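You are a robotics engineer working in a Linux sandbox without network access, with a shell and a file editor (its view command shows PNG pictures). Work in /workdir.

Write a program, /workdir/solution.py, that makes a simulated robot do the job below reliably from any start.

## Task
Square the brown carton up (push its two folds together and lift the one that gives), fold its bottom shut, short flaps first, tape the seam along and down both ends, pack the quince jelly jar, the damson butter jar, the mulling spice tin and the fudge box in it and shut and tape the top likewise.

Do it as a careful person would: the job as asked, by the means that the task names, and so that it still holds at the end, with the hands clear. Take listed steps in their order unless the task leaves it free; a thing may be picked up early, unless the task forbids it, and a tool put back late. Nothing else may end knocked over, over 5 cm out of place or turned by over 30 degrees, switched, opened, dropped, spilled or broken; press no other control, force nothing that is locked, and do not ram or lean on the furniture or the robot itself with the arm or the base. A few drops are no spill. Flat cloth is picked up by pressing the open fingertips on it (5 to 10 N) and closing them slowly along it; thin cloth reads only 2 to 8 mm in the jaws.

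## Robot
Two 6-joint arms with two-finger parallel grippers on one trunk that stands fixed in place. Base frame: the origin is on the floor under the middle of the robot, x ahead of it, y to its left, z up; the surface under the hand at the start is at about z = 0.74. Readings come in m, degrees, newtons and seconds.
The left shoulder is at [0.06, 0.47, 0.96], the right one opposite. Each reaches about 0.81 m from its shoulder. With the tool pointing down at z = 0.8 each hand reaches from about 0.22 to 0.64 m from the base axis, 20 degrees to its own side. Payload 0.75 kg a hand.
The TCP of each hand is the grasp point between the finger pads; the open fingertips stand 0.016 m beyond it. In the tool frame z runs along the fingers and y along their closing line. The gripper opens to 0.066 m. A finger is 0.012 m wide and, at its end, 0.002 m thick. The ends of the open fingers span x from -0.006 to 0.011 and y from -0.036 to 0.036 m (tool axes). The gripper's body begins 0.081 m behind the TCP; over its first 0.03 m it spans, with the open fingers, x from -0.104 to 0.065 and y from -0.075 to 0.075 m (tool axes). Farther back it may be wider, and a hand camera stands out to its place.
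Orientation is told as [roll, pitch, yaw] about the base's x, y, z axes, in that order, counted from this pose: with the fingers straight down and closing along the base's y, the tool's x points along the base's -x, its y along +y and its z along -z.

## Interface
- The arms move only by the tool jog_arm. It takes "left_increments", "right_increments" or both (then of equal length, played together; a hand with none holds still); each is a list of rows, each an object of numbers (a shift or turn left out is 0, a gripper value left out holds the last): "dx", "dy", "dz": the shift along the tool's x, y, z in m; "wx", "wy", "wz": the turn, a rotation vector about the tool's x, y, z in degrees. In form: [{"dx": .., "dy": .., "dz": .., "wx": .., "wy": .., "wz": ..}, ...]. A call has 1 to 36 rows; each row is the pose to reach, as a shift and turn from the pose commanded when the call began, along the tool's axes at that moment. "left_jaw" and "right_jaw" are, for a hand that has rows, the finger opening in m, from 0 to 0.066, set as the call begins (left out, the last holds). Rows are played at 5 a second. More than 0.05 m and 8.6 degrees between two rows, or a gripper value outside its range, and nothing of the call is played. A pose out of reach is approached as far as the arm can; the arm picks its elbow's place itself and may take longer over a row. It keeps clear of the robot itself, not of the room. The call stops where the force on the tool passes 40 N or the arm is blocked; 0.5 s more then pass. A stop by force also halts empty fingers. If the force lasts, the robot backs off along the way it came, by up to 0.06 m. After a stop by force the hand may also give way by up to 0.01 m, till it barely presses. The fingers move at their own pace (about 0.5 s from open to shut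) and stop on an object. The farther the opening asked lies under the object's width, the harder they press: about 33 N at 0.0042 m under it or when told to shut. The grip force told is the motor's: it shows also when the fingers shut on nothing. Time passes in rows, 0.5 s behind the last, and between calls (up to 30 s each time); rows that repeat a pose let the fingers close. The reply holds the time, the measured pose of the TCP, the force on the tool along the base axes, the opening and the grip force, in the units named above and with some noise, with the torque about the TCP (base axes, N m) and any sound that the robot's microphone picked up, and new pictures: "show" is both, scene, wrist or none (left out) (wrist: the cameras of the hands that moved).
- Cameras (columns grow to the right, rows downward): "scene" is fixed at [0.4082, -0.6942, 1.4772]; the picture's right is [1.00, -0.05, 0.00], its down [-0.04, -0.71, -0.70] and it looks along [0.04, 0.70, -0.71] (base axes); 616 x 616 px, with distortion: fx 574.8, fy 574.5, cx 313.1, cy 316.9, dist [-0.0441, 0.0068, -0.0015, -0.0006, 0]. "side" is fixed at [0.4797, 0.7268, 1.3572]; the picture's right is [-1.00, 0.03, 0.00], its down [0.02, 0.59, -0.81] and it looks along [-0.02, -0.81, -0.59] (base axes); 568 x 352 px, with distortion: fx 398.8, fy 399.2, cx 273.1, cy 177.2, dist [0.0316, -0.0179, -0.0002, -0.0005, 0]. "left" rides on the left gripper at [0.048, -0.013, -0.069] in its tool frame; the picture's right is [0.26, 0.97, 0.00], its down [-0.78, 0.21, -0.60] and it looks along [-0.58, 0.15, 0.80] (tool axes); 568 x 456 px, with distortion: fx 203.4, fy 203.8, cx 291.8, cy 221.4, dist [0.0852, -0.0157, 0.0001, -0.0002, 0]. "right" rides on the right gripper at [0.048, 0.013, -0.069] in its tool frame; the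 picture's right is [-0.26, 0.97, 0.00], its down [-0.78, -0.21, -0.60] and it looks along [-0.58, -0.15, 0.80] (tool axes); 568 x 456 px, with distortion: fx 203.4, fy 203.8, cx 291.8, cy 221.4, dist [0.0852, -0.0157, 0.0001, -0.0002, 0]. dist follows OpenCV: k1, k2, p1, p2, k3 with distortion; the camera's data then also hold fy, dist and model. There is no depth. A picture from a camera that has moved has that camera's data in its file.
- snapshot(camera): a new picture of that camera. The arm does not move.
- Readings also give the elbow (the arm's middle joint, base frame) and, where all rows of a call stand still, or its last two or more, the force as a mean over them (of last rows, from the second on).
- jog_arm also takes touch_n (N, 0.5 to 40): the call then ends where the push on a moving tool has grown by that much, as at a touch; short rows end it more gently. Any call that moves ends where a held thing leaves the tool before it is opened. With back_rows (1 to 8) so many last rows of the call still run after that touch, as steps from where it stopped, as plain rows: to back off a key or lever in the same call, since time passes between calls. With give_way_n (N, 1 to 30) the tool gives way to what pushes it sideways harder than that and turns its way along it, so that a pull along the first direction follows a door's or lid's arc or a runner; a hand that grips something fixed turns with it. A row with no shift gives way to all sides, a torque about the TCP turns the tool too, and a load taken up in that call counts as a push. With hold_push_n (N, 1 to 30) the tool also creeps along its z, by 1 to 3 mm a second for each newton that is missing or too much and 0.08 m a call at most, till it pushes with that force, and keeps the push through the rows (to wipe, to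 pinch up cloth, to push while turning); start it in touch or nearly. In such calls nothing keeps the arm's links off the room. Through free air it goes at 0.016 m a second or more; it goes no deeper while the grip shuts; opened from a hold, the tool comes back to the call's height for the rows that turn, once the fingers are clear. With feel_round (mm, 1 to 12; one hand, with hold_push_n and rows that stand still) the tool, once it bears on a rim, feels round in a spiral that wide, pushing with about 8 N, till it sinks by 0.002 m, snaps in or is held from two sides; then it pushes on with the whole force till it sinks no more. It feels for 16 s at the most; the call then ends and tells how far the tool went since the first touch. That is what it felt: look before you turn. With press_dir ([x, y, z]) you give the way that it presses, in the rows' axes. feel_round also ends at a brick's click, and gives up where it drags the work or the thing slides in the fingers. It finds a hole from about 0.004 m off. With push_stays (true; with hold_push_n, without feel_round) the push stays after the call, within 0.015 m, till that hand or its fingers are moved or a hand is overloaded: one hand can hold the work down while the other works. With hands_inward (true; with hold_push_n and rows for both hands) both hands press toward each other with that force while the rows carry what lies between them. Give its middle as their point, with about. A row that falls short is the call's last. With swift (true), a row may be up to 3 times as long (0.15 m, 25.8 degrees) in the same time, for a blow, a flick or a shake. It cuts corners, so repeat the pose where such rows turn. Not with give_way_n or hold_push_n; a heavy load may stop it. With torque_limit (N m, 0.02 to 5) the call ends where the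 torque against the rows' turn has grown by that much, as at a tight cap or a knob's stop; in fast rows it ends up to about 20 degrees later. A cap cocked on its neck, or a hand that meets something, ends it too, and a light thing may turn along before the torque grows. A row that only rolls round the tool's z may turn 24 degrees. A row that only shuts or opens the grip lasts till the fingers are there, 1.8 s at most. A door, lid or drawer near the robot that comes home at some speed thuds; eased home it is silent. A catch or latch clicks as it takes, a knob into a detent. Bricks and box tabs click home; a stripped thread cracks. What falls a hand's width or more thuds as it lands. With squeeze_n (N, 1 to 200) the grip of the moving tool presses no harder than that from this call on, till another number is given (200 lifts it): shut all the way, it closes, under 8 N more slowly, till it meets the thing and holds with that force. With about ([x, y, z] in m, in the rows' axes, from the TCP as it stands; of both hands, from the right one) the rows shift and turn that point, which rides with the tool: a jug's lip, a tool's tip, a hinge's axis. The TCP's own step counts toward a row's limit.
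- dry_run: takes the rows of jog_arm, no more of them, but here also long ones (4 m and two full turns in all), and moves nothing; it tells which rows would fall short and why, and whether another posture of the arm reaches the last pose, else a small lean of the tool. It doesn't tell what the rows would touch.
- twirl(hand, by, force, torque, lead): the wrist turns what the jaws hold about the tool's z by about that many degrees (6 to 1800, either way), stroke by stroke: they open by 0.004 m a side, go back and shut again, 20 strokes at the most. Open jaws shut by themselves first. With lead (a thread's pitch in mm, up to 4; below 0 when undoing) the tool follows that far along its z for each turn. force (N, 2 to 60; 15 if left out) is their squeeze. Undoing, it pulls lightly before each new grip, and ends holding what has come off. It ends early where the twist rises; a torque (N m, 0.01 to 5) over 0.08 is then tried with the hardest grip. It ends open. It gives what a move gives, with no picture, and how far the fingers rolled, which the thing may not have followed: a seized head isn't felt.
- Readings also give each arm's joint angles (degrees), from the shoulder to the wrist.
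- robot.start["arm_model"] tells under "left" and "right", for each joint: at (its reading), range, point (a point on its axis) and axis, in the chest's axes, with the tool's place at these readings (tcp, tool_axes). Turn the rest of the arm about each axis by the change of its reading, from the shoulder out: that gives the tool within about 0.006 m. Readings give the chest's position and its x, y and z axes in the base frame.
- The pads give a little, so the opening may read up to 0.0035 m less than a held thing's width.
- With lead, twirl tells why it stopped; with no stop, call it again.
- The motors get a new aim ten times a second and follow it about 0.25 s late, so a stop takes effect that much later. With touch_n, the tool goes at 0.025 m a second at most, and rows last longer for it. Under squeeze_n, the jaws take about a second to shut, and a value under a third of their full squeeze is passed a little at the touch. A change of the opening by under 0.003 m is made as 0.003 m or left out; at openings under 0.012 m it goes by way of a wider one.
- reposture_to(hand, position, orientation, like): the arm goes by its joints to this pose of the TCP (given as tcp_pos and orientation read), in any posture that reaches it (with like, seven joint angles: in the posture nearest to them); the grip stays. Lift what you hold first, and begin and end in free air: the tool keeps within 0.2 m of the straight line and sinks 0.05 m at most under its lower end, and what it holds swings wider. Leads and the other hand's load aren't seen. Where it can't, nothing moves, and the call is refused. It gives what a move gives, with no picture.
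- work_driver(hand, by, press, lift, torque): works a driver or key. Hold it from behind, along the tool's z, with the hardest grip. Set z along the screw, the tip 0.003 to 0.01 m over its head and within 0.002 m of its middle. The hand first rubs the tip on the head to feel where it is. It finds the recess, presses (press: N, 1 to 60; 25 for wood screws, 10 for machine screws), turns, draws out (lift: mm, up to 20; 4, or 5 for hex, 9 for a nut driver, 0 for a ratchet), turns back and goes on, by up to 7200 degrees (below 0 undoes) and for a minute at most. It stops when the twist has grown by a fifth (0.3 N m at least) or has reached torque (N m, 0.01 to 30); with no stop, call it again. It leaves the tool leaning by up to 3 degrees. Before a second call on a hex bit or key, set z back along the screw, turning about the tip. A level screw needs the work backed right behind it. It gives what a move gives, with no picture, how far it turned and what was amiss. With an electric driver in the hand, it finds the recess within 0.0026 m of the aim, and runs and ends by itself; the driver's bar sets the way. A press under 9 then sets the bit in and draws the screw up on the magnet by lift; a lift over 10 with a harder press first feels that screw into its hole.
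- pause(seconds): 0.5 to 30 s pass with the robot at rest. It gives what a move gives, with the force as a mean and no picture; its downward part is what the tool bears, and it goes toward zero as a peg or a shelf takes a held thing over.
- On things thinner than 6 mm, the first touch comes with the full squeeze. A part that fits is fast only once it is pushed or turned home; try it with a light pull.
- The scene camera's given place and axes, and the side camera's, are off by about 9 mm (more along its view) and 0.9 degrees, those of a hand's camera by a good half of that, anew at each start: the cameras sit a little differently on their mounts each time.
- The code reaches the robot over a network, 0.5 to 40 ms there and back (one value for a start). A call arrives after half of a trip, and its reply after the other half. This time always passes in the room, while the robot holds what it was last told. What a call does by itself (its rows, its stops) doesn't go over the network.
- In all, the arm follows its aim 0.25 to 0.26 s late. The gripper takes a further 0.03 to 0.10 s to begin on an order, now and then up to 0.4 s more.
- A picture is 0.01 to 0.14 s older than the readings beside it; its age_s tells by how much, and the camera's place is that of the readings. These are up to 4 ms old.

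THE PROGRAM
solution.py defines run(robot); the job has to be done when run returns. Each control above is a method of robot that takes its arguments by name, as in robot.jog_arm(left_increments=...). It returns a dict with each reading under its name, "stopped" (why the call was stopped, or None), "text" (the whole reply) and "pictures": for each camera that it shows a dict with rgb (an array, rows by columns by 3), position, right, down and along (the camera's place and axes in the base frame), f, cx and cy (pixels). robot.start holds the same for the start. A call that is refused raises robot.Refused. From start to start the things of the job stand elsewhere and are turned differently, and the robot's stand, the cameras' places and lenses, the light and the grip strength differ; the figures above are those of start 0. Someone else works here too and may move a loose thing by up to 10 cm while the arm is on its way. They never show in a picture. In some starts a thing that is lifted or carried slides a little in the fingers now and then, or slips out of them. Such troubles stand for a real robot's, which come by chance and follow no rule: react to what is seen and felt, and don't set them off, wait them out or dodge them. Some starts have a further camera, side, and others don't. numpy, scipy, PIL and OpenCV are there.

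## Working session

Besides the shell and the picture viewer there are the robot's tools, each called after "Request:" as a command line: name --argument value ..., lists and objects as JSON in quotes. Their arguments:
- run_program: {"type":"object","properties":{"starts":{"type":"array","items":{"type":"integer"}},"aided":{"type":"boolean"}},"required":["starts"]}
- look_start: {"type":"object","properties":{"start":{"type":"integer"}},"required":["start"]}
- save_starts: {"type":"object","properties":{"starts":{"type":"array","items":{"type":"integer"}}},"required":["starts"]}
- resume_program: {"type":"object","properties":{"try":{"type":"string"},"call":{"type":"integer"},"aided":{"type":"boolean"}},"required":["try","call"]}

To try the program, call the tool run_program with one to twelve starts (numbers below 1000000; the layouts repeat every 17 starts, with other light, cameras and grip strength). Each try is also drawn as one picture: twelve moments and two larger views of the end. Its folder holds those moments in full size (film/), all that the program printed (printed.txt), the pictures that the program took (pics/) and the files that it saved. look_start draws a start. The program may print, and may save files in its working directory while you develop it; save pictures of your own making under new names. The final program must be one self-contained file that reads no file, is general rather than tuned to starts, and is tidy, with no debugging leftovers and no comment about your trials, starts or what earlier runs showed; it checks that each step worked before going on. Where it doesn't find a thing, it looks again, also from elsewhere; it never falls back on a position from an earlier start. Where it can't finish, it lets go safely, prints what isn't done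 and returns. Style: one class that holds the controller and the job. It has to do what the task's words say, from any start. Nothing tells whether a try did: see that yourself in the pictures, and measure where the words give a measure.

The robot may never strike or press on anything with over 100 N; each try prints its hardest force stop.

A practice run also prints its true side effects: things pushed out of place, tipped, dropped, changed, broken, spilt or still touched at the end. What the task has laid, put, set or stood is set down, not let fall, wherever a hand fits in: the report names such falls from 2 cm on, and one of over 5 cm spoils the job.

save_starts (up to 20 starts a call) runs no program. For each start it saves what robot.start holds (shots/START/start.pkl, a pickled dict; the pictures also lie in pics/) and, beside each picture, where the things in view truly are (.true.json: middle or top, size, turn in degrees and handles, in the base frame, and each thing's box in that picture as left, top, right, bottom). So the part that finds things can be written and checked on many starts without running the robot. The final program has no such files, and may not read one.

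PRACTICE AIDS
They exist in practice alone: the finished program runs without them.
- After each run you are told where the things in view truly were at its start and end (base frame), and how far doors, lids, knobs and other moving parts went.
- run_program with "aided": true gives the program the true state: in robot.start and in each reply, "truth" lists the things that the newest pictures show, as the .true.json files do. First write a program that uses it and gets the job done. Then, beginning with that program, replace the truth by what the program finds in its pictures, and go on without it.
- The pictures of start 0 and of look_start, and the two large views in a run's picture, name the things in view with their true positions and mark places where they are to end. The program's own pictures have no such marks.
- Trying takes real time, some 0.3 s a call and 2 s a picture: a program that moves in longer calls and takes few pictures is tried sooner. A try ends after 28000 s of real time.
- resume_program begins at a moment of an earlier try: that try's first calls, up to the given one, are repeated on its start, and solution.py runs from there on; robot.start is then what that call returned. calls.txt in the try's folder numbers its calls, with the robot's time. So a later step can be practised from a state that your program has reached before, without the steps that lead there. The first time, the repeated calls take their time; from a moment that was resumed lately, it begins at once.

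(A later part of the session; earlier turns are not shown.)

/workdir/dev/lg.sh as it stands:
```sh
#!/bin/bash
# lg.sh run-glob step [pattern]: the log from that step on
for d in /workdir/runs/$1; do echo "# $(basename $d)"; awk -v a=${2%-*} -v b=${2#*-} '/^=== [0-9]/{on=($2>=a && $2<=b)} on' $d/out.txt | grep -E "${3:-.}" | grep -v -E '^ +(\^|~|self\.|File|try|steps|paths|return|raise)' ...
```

View /tmp/m.png

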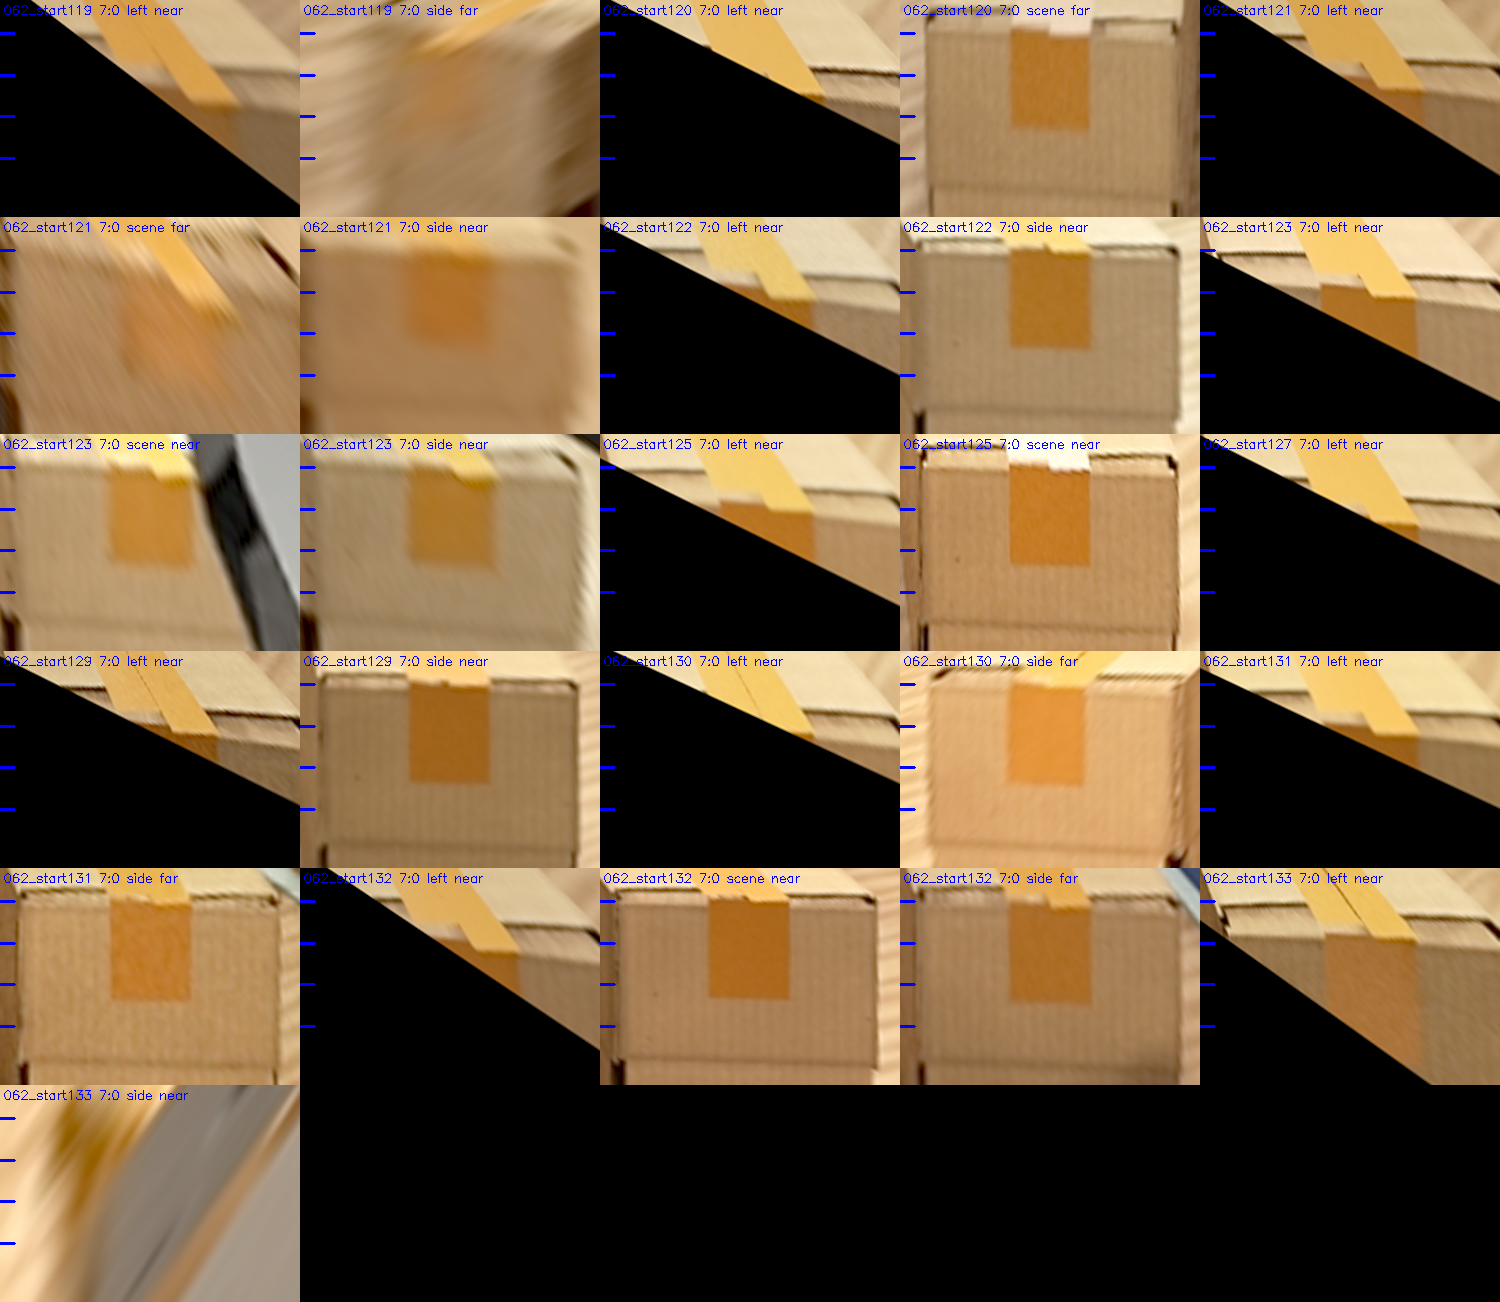

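```bash
cd /workdir/dev; python3 wall.py "062_*" 18:0 right,scene,side 2>&1 | tail -3
```

```text
(no output)
```

View /tmp/m.png

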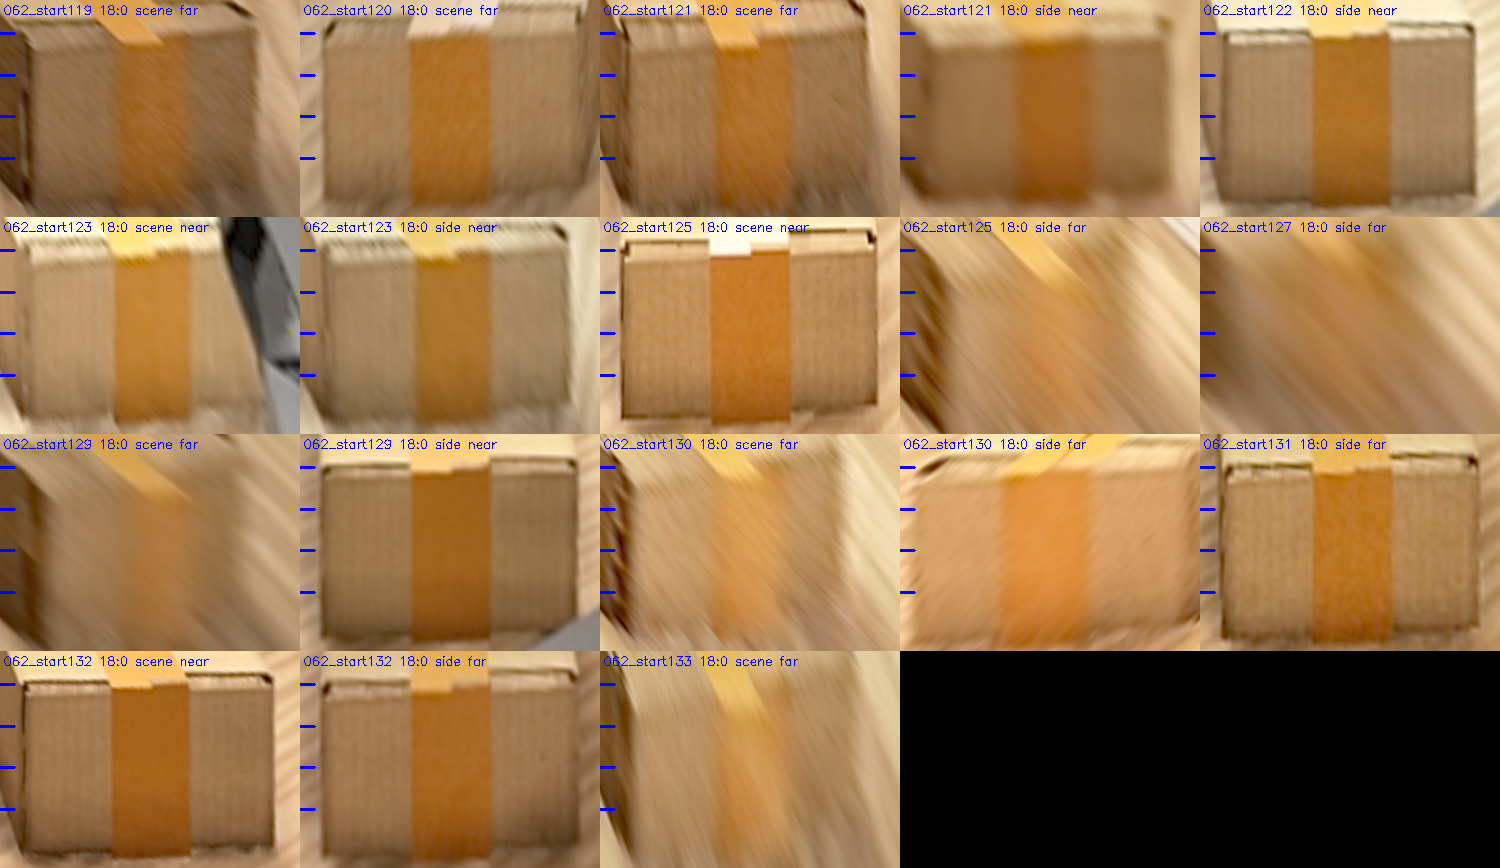

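```bash
cd /workdir/dev; W=210 ./lg.sh "062_start132" 16-16 | sed -E 's/\([0-9,-]+\) A[-0-9]+ t[0-9]+ sk[-0-9]+//' | cut -c1-170 | sed -n 1,100p
```

```text
# 062_start132
=== 16 tape the seam call=448 W=2362
[450] stroke:1353 F90 L90 N90 R89 |r e=[0 -1 -3] F=[-12 -7 -8] w=22 roller[140 -1 42]/[2 -1 0] l12 k0
 seat#64 [-2. -1. 3. 1. 2. -1.] roller[140 -1 42]/[2 -2 0] l12 k0
[452] tape_far_wall:1376 F90 L90 N90 R89 |r e=[0 0 -1] F=[0 0 2] w=22 roller[141 3 -55]/[2 0 -1] l13 k2
[453] tape_far_wall:1377 F90 L90 N90 R89 |r e=[4 -5 -1] F=[-10 -6 -6] w=22 roller[132 1 -55]/[-2 -1 0] l11 k1
[454] tape_far_wall:1379 F90 L90 N90 R89 |r e=[7 -7 1] F=[-8 -5 -4] w=22 HEARD rip roller[131 1 -56]/[-13 0 1] l9 k2
[455] tape_far_wall:1383 F90 L90 N90 R89 |r e=[8 -8 1] F=[21 2 -6] w=22 HEARD snap,rip roller[129 0 -45]/[-16 0 0] l11 k2
[456] tape_far_wall:1383 F90 L90 N90 R89 |r e=[6 -9 3] F=[21 3 -6] w=22 HEARD rip roller[130 -1 -33]/[-17 0 0] l13 k0
[457] tape_far_wall:1383 F90 L90 N90 R89 |r e=[7 -8 1] F=[18 4 -6] w=22 roller[130 0 -24]/[-17 0 0] l15 k1
[458] tape_far_wall:1383 F90 L90 N90 R89 |r e=[6 -8 0] F=[19 5 -6] w=22 HEARD rip roller[128 -3 -14]/[-15 1 -1] l17 k4
[459] tape_far_wall:1383 F90 L90 N90 R89 |r e=[5 -7 5] F=[15 3 -2] w=22 HEARD rip roller[127 0 2]/[-17 1 -1] l19 k1
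[460] tape_seam:1390 F90 L90 N90 R90 |r e=[2 -2 16] F=[11 5 5] w=22 HEARD rip roller[73 2 11]/[-14 6 0] l15 k1
 seat#65 [-3. -2. 4. 1. 4. -5.] roller[73 2 11]/[-4 -1 1] l15 k1
[462] hold_beside_seam:1410 F90 L90 N90 R90 |l e=[1 0 -3] F=[7 -23 -4] w=66 roller[70 1 12]/[-2 -1 1] l14 k1
[463] hold_beside_seam:1411 F90 L90 N90 R90 |l e=[-1 3 0] F=[-17 17 2] w=66 roller[69 1 12]/[-2 0 1] l14 k2
[464] hold_beside_seam:1412 F90 L90 N90 R90 |l e=[6 -8 35] F=[5 -5 16] w=40 roller[68 0 12]/[-2 0 1] l14 k2
[465] tape_seam:1397 F90 L90 N90 R90 |r e=[4 -1 19] F=[0 -8 4] w=22 HEARD rip,rip,rip roller[-93 6 11]/[2 10 -1] l12 k0
[466] tape_seam:1400 F90 L90 N90 R90 |r e=[7 2 19] F=[-2 -11 8] w=22 roller[-104 12 12]/[2 11 -1] l14 k0
[467] tape_seam:1400 F90 L90 N90 R90 |r e=[5 3 4] F=[1 0 0] w=22 roller[-122 5 -3]/[4 11 -1] l12 k-2
[468] tape_near_wall:1419 F90 L90 N90 R90 |r e=[0 0 2] F=[4 -12 -2] w=22 roller[-145 -4 -2]/[5 10 5] l56 k-4
 seat#66 [-2. 0. 2. -0. 8. -2.] roller[-145 -4 -2]/[-2 1 -2] l56 k-4
[470] press_near_wall:1440 F90 L90 N90 R90 |r e=[1 0 2] F=[1 2 1] w=22 roller[-134 7 -2]/[0 -1 0] l63 k0
[471] press_near_wall:1442 F90 L90 N90 R90 |r e=[-4 3 6] F=[-7 16 -9] w=22 roller[-122 5 0]/[2 4 2] l62 k-1
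[472] press_near_wall:1442 F90 L90 N90 R90 |r e=[-5 2 6] F=[-6 14 -10] w=22 HEARD rip roller[-123 -3 -9]/[8 12 9] l59 k-4
[473] tape_near_wall:1426 F90 L90 N90 R90 |r e=[-5 2 5] F=[-7 16 -10] w=22 roller[-123 -6 -12]/[10 15 10] l58 k-5
[474] tape_near_wall:1426 F90 L90 N90 R90 |r e=[-3 2 3] F=[-4 0 1] w=22 roller[-123 -9 -21]/[11 17 11] l58 k-6
[475] tape_near_wall:1426 F90 L90 N90 R90 |r e=[-3 2 2] F=[-4 3 1] w=22 roller[-124 -10 -31]/[13 18 12] l58 k-7
[476] tape_near_wall:1426 F90 L90 N90 R90 |r e=[-2 2 3] F=[-4 3 2] w=22 roller[-122 -11 -37]/[12 19 11] l58 k-7
[477] tape_near_wall:1426 F90 L90 N90 R90 |r e=[-2 2 3] F=[-4 2 1] w=22 roller[-122 -12 -45]/[12 21 11] l58 k-7
[478] tape_near_wall:1426 F90 L90 N90 R90 |r e=[-2 2 3] F=[-3 2 2] w=22 roller[-124 -11 -54]/[14 19 13] l58 k-7
[479] tape_near_wall:1426 F90 L90 N90 R90 |r e=[-2 2 2] F=[-2 2 1] w=22 roller[-124 -12 -63]/[14 21 13] l58 k-8
[480] tape_near_wall:1432 F90 L90 N90 R90 |r e=[0 1 2] F=[5 -12 0] w=22 roller[-149 -13 -59]/[13 20 11] l59 k-8
 seat#67 [22. 0. -0. -4. 1. 0.] roller[-149 -13 -59]/[24 47 -12] l59 k-8
[482] press_near_wall:1440 F90 L90 N90 R90 |r e=[2 0 1] F=[5 -14 0] w=22 roller[-165 -37 -9]/[31 45 -10] l61 k-15
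[483] press_near_wall:1442 F90 L90 N90 R90 |r e=[1 -2 1] F=[-6 17 -11] w=22 roller[-143 -40 -6]/[30 45 -12] l62 k-15
[484] press_near_wall:1442 F90 L90 N90 R90 |r e=[1 0 2] F=[-4 16 -11] w=22 roller[-139 -39 -7]/[30 45 -11] l62 k-15
[485] press_near_wall:1442 F90 L90 N90 R90 |r e=[1 0 2] F=[-6 16 -10] w=22 roller[-133 -38 -7]/[30 44 -11] l62 k-15
[486] press_near_wall:1442 F90 L90 N90 R90 |r e=[1 0 1] F=[-6 14 -10] w=22 roller[-128 -38 -7]/[30 44 -11] l62 k-15
[487] press_near_wall:1442 F90 L90 N90 R90 |r e=[0 0 2] F=[-6 15 -11] w=22 roller[-124 -37 -7]/[30 43 -11] l62 k-15
[488] tape_near_wall:1426 F90 L90 N90 R90 |r e=[-1 0 2] F=[-7 14 -12] w=22 roller[-124 -38 -8]/[29 45 -11] l61 k-15
[489] tape_near_wall:1426 F90 L90 N90 R90 |r e=[0 0 3] F=[-2 0 1] w=22 roller[-124 -41 -16]/[31 48 -10] l61 k-16
[490] tape_near_wall:1426 F90 L90 N90 R90 |r e=[0 -1 1] F=[-2 1 1] w=22 roller[-123 -41 -23]/[31 47 -11] l62 k-16
[491] tape_near_wall:1426 F90 L90 N90 R90 |r e=[0 -1 2] F=[-2 3 2] w=22 roller[-124 -41 -30]/[31 47 -11] l62 k-16
[492] tape_near_wall:1426 F90 L90 N90 R90 |r e=[0 -1 1] F=[-2 -1 1] w=22 roller[-124 -42 -39]/[32 48 -10] l62 k-16
[493] tape_near_wall:1432 F90 L90 N90 R90 |r e=[2 0 4] F=[6 -13 -1] w=22 HEARD snap roller[-165 -42 -35]/[32 48 -11] l62 k-17
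 seat#68 [25. 1. 1. -1. 3. 2.] roller[-165 -42 -35]/[38 43 -7] l62 k-17
[495] press_near_wall:1440 F90 L90 N90 R90 |r e=[0 0 1] F=[-7 16 -11] w=22 roller[-171 -39 -5]/[36 46 -8] l61 k-14
[496] press_near_wall:1442 F90 L90 N90 R90 |r e=[-1 -1 2] F=[-5 16 -11] w=22 roller[-151 -40 -4]/[35 45 -9] l61 k-14
[497] press_near_wall:1442 F90 L90 N90 R90 |r e=[0 0 2] F=[-5 16 -10] w=22 roller[-145 -40 -5]/[35 45 -9] l61 k-14
[498] press_near_wall:1442 F90 L90 N90 R90 |r e=[0 0 2] F=[-5 16 -10] w=22 roller[-141 -40 -5]/[36 45 -9] l61 k-14
[499] press_near_wall:1442 F90 L90 N90 R90 |r e=[1 1 2] F=[-5 15 -10] w=22 roller[-136 -39 -6]/[37 45 -8] l60 k-14
[500] press_near_wall:1442 F90 L90 N90 R90 |r e=[1 1 1] F=[-5 16 -10] w=22 roller[-131 -37 -7]/[37 43 -7] l60 k-13
[501] tape_near_wall:1426 F90 L90 N90 R90 |r e=[1 1 1] F=[-5 16 -11] w=22 roller[-128 -37 -5]/[35 44 -9] l61 k-13
 RETRY the tape did not take on the near wall
[502] lift_gun:1364 F90 L90 N90 R90 |r e=[1 -2 0] F=[1 4 -10] w=22 roller[-100 -26 29]/[11 25 -28] l12 k-2
[503] lift_gun:1365 F90 L90 N90 R90 |r e=[0 0 0] F=[5 8 1] w=22 roller[-29 -193 107]/[9 25 -27] l13 k-1
 see#69 ag[62 58 17 -1] 0.5s [384 -160] A-31 sk-2 fl[91 91 91 91] ERR[-3 -1 0 0][1 1 1 1]
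[508] stroke:1353 F90 L90 N90 R90 |r e=[0 -1 -4] F=[-11 -7 -8] w=22 roller[133 -27 69]/[10 25 -28] l12 k0
 seat#70 [-1. -0. 3. 0. 10. 2.] roller[132 -26 69]/[3 -1 0] l12 k-1
[510] tape_far_wall:1376 F90 L90 N90 R90 |r e=[2 -2 -1] F=[0 -1 2] w=22 roller[144 4 -57]/[2 -1 1] l13 k2
[511] tape_far_wall:1377 F90 L90 N90 R90 |r e=[4 -3 -2] F=[-12 -5 -4] w=22 roller[130 10 -58]/[-4 -8 1] l10 k3
[512] tape_far_wall:1379 F90 L90 N90 R90 |r e=[5 -6 0] F=[-10 -4 -5] w=22 roller[129 8 -57]/[-14 -7 2] l9 k5
[513] tape_far_wall:1379 F90 L90 N90 R90 |r e=[7 -7 2] F=[20 3 -7] w=22 HEARD rip roller[128 8 -57]/[-18 -7 3] l9 k4
[514] tape_far_wall:1383 F90 L90 N90 R90 |r e=[5 -8 -1] F=[6 -2 -12] w=22 HEARD snap,rip roller[130 3 -49]/[-21 -6 2] l11 k5
[515] tape_far_wall:1383 F90 L90 N90 R90 |r e=[6 -6 1] F=[20 3 -7] w=22 roller[128 8 -36]/[-19 -7 1] l13 k3
[516] tape_far_wall:1383 F90 L90 N90 R90 |r e=[5 -7 0] F=[19 4 -5] w=22 roller[129 5 -26]/[-19 -6 1] l15 k5
[517] tape_far_wall:1383 F90 L90 N90 R90 |r e=[5 -8 0] F=[19 4 -4] w=22 HEARD rip roller[129 4 -15]/[-19 -6 1] l17 k5
[518] tape_far_wall:1383 F90 L90 N90 R90 |r e=[4 -7 2] F=[15 2 -6] w=22 roller[128 5 -2]/[-19 -6 0] l19 k4
[519] tape_seam:1390 F90 L90 N90 R90 |r e=[2 -3 18] F=[11 6 5] w=22 HEARD rip roller[76 18 13]/[-16 -11 0] l16 k5
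 seat#71 [-1. -1. 4. 1. 8. -2.] roller[76 18 13]/[-4 -8 1] l16 k5
[521] tape_seam:1397 F90 L90 N90 R90 |r e=[2 0 22] F=[-2 -7 3] w=22 HEARD snap roller[-90 18 13]/[-5 -10 1] l14 k2
[522] tape_seam:1400 F90 L90 N90 R90 |r e=[5 3 20] F=[0 -9 7] w=22 roller[-95 18 12]/[-7 -4 -1] l17 k4
[523] tape_seam:1400 F90 L90 N90 R90 |r e=[4 4 20] F=[1 -9 7] w=22 roller[-104 17 12]/[-7 -4 -1] l17 k2
[524] tape_seam:1400 F90 L90 N90 R90 |r e=[2 3 6] F=[0 -2 -1] w=22 HEARD rip roller[-123 5 -2]/[-5 0 0] l14 k2
 RETRY the tape ran off the seam
[525] lift_gun:1364 F90 L90 N90 R90 |r e=[1 0 1] F=[3 -11 -5] w=22 roller[-154 3 15]/[-6 -1 -3] l38 k2
[526] lift_gun:1365 F90 L90 N90 R90 |r e=[0 2 1] F=[7 8 1] w=22 HEARD snap roller[-14 -164 79]/[-6 -4 1] l16 k0
 see#72 ag[63 58 17 -4] 0.6s [384 -159] A-31 sk-2 fl[91 91 91 91] ERR[-3 0 0 0][1 1 1 1]
[531] stroke:1353 F90 L90 N90 R90 |r e=[0 -1 -3] F=[-12 -6 -8] w=22 roller[145 1 41]/[-3 -2 2] l14 k1
 seat#73 [-1. -1. 4. 0. 9. -2.] roller[145 1 41]/[-2 -6 2] l14 k1
[533] tape_far_wall:1376 F90 L90 N90 R90 |r e=[-2 -1 -1] F=[1 0 2] w=22 roller[144 9 -57]/[-3 -8 1] l14 k1
[534] tape_far_wall:1377 F90 L90 N90 R90 |r e=[1 -5 -2] F=[-10 -5 -4] w=22 roller[129 5 -58]/[-2 -6 1] l11 k2
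[535] tape_far_wall:1379 F90 L90 N90 R90 |r e=[5 -7 1] F=[-9 -5 -5] w=22 HEARD rip roller[129 8 -57]/[-12 -8 2] l8 k2
[536] tape_far_wall:1383 F90 L90 N90 R90 |r e=[7 -9 2] F=[19 2 -7] w=22 HEARD snap,rip roller[129 4 -47]/[-16 -5 3] l11 k4
[537] tape_far_wall:1383 F90 L90 N90 R90 |r e=[7 -9 2] F=[20 2 -7] w=22 HEARD rip roller[129 5 -36]/[-16 -6 2] l12 k3
[538] tape_far_wall:1383 F90 L90 N90 R90 |r e=[7 -8 1] F=[20 2 -7] w=22 roller[129 5 -26]/[-16 -6 2] l15 k4
[539] tape_far_wall:1383 F90 L90 N90 R90 |r e=[7 -8 1] F=[20 3 -6] w=22 HEARD rip roller[130 5 -15]/[-17 -7 1] l17 k3
[540] tape_far_wall:1383 F90 L90 N90 R90 |r e=[6 -7 5] F=[18 3 -3] w=22 roller[129 9 0]/[-18 -8 0] l19 k2
[541] tape_seam:1390 F90 L90 N90 R90 |r e=[2 -3 18] F=[12 4 5] w=22 HEARD rip,rip roller[69 12 13]/[-10 -5 1] l14 k2
 seat#74 [-0. -1. 5. 0. 9. -4.] roller[69 12 13]/[-3 -7 1] l14 k2
[543] tape_seam:1397 F90 L90 N90 R90 |r e=[3 -2 20] F=[-1 -8 4] w=22 HEARD rip,rip,rip roller[-90 -1 12]/[-2 13 -1] l13 k1
[544] tape_seam:1400 F90 L90 N90 R90 |r e=[4 -1 19] F=[0 -9 7] w=22 roller[-100 -1 11]/[-1 13 -1] l15 k3
[545] tape_seam:1400 F90 L90 N90 R90 |r e=[5 -1 19] F=[0 -11 7] w=22 roller[-104 0 12]/[-4 13 -2] l16 k2
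[546] tape_seam:1400 F90 L90 N90 R90 |r e=[3 1 5] F=[0 -4 0] w=22 roller[-125 -7 -2]/[-2 14 -2] l13 k0
[547] tape_near_wall:1419 F90 L90 N90 R90 |r e=[0 -2 2] F=[4 -12 -2] w=22 roller[-143 -5 -1]/[3 10 4] l57 k-2
 seat#75 [2. -0. 2. -0. 14. -4.] roller[-143 -5 -1]/[3 -1 3] l57 k-2
[549] press_near_wall:1440 F90 L90 N90 R90 |r e=[0 -2 3] F=[1 2 2] w=22 roller[-138 5 -4]/[3 -1 3] l62 k1
[550] press_near_wall:1442 F90 L90 N90 R90 |r e=[-2 -1 3] F=[-7 15 -12] w=22 roller[-124 8 -10]/[6 -3 8] l60 k2
[551] press_near_wall:1442 F90 L90 N90 R90 |r e=[-3 1 3] F=[-7 15 -10] w=22 roller[-124 7 -15]/[10 -1 12] l58 k2
```

```bash
cd /workdir/dev; for s in 120 130; do grep -n -B5 -A8 RETRY ../runs/062_start$s/out.txt | sed -E 's/S\([0-9,-]+\) A[-0-9]+ t[0-9]+ sk[-0-9]+( [FLNR][-0-9]+)*//; s/  +/ /g' | cut -c1-220; echo; cat ../runs/062_start$s/printed.txt | tail -5; done
```

```text
278-[400] take_gun:1310 t=494.5 |r e=[ 0 -1 2] F=[ 4 -2 5] w=66
279-[401] take_gun:1311 t=496.1 |r e=[1 0 2] F=[ 4 -2 5] w=66
280-[402] take_gun:1312 t=499.8 |r e=[-1 0 -1] F=[1 0 4] w=22
281-[404] take_gun:1313 t=504.0 |l e=[ 4 -9 42] F=[-3 9 15] w=66
282-[404] take_gun:1313 t=504.0 |r e=[0 0 0] F=[-1 0 1] w=0
283: RETRY the tape gun slipped out of the fingers
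284-[405] drop_gun_grip:1326 t=505.1 |r e=[1 0 0] F=[ 4 -2 0] w=66
285-[406] back_off:943 t=506.2 |r e=[1 0 0] F=[ 2 -1 -1] w=66
286-[407] back_off:945 t=507.5 |r e=[ 1 -1 7] F=[-2 0 -8] w=66
287-[409] take_gun:1307 t=509.3 |r e=[2 0 7] F=[ 8 -2 2] w=66
288- refine#59 tap[ 495 -590]ERR[5 6]1 1.65
289-[412] take_gun:1310 t=512.2 |r e=[0 1 1] F=[-8 4 2] w=66
290-[413] take_gun:1311 t=513.7 |r e=[ 1 -1 2] F=[ 4 -1 5] w=66
291-[414] take_gun:1312 t=517.8 |r e=[ 0 -1 0] F=[5 0 6] w=22

Trying again, as the tape gun slipped out of the fingers
144- see#21 ag[65 69 51 1] 0.7s [ 376 -128] A-22 sk2 fl[90 92 90 90] ERR[-5 -2 0 0][0 1 0 0]
145-=== 6 put the gun back call=188 t=244.2 W=1161
146-[189] lay_gun_down:1331 t=249.3 |r e=[ 0 0 -2] F=[-16 -1 -11] w=22 G[0.527, -0.394, 0.958] y-11.0 t47
147-[191] lay_gun_down:1333 t=251.9 |l e=[0 1 5] F=[ 1 -1 -8] w=40
148-[191] lay_gun_down:1333 t=251.9 |r e=[0 0 0] F=[-1 -1 0] w=0
149: RETRY the tape gun slipped out of the fingers
150-[192] back_off:943 t=253.0 |r e=[ 2 -1 2] F=[-8 -1 -6] w=66
151-[193] back_off:945 t=253.9 |r e=[ 2 -1 6] F=[-2 0 -9] w=66
152-[194] lay_gun_down:1335 t=255.1 |r e=[ 2 -1 7] F=[-1 0 -8] w=66
153-[196] put_gun_back:1339 t=258.3 |r e=[3 0 5] F=[ 2 0 -3] w=66
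154- refine#22 tap[ 415 -462]ERR[-5 -1]0 1.32
155-=== 7 turn it over call=198 t=258.3 W=1213
156-[199] turn_over:1485 t=264.3 |r e=[-1 -1 -2] F=[ 2 0 -7] w=66
157- see#23 ag[86 68 33 53] 0.6s [ 375 -129] A-22 sk1 fl[91 91 91 91] ERR[-6 -2 0 0][1 1 1 1]

Trying again, as the tape gun slipped out of the fingers
```

```bash
cd /workdir/dev; cat inside.py; cat lk.py; sed -n 1,75p ../src/a_eyes.py | grep -n -A22 "^SHAPES\|^GOODS"; grep -n "PACKING" -A3 ../src/a_*.py | head -20
```

```text
import sys,pickle,glob,numpy as np
from ov import pics_of
from PIL import Image
sys.path.insert(0,'/workdir'); import solution as S
for d in sorted(glob.glob('/workdir/runs/'+sys.argv[1])):
    K=pickle.load(open(d+'/looks.pkl','rb')); o=[]
    for st,name in zip(range(9,13),S.GOODS):
        for l in [l for l in K if l['step']==st and l['at'][0]=='place'][-2:]:
            j=S.CartonPacker.__new__(S.CartonPacker); j.__dict__.update(pickle.loads(l['me'])); j.reading=l['L']; P=pics_of(d,l)
            views=[j.view_of(c,{**l['pics'][c],'rgb':np.array(Image.open(P[c]).convert('RGB'))}) for c in P if c in sys.argv[2]]
            a,b=S.PACKING[name][:2]; s,p,y=j.locate(views,name,j.at(a,b,0)[:2],.026,S.YAWS.get(name,[0.]),.002)[0]; t=l['T'].get(S.TRUE_NAME[name])
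            o.append(f"{s:.2f}"+(f"({np.linalg.norm(p-t['centre'][:2])*1000:.0f})" if t else ''))
    print(d[-3:],' '.join(o))
"lk.py run idx,idx cams [w] : montage of looks"
import sys,pickle,numpy as np,cv2
from ov import pics_of
from PIL import Image
rows=[]
w=int(sys.argv[4]) if len(sys.argv)>4 else 480
for run in sys.argv[1].split(','):
  d='/workdir/runs/'+run; L=pickle.load(open(d+'/looks.pkl','rb'))
  for i in sys.argv[2].split(','):
    l=L[int(i)]; P=pics_of(d,l); row=[]
    for c in sys.argv[3].split(','):
        im=np.array(Image.open(P[c]).convert('RGB')) if c in P else np.zeros((456,568,3),np.uint8)
        h=int(w*456/568); s=min(w/im.shape[1],h/im.shape[0]); im=cv2.resize(im,None,fx=s,fy=s,interpolation=cv2.INTER_AREA)
        o=np.zeros((h,w,3),np.uint8); o[:im.shape[0],:im.shape[1]]=im[:h,:w]; cv2.putText(o,f"{i} {l['at'][0]} {c}",(3,14),0,.45,(255,255,0),1); row.append(o)
    rows.append(np.hstack(row))
Image.fromarray(np.vstack(rows)).save('/tmp/m.png')
../src/a_math.py:38:PACKING = {'fudge box': (0.055, -0.018, -90, 11, 22), 'spice tin': (-0.005, -0.035, -90, 15),
../src/a_math.py-39-           'quince jar': (-0.005, 0.032, -90, 3), 'damson jar': (-0.066, 0.0, -180, 10)}
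../src/a_math.py-40-BOARD = TABLE + 0.008
../src/a_math.py-41-
```

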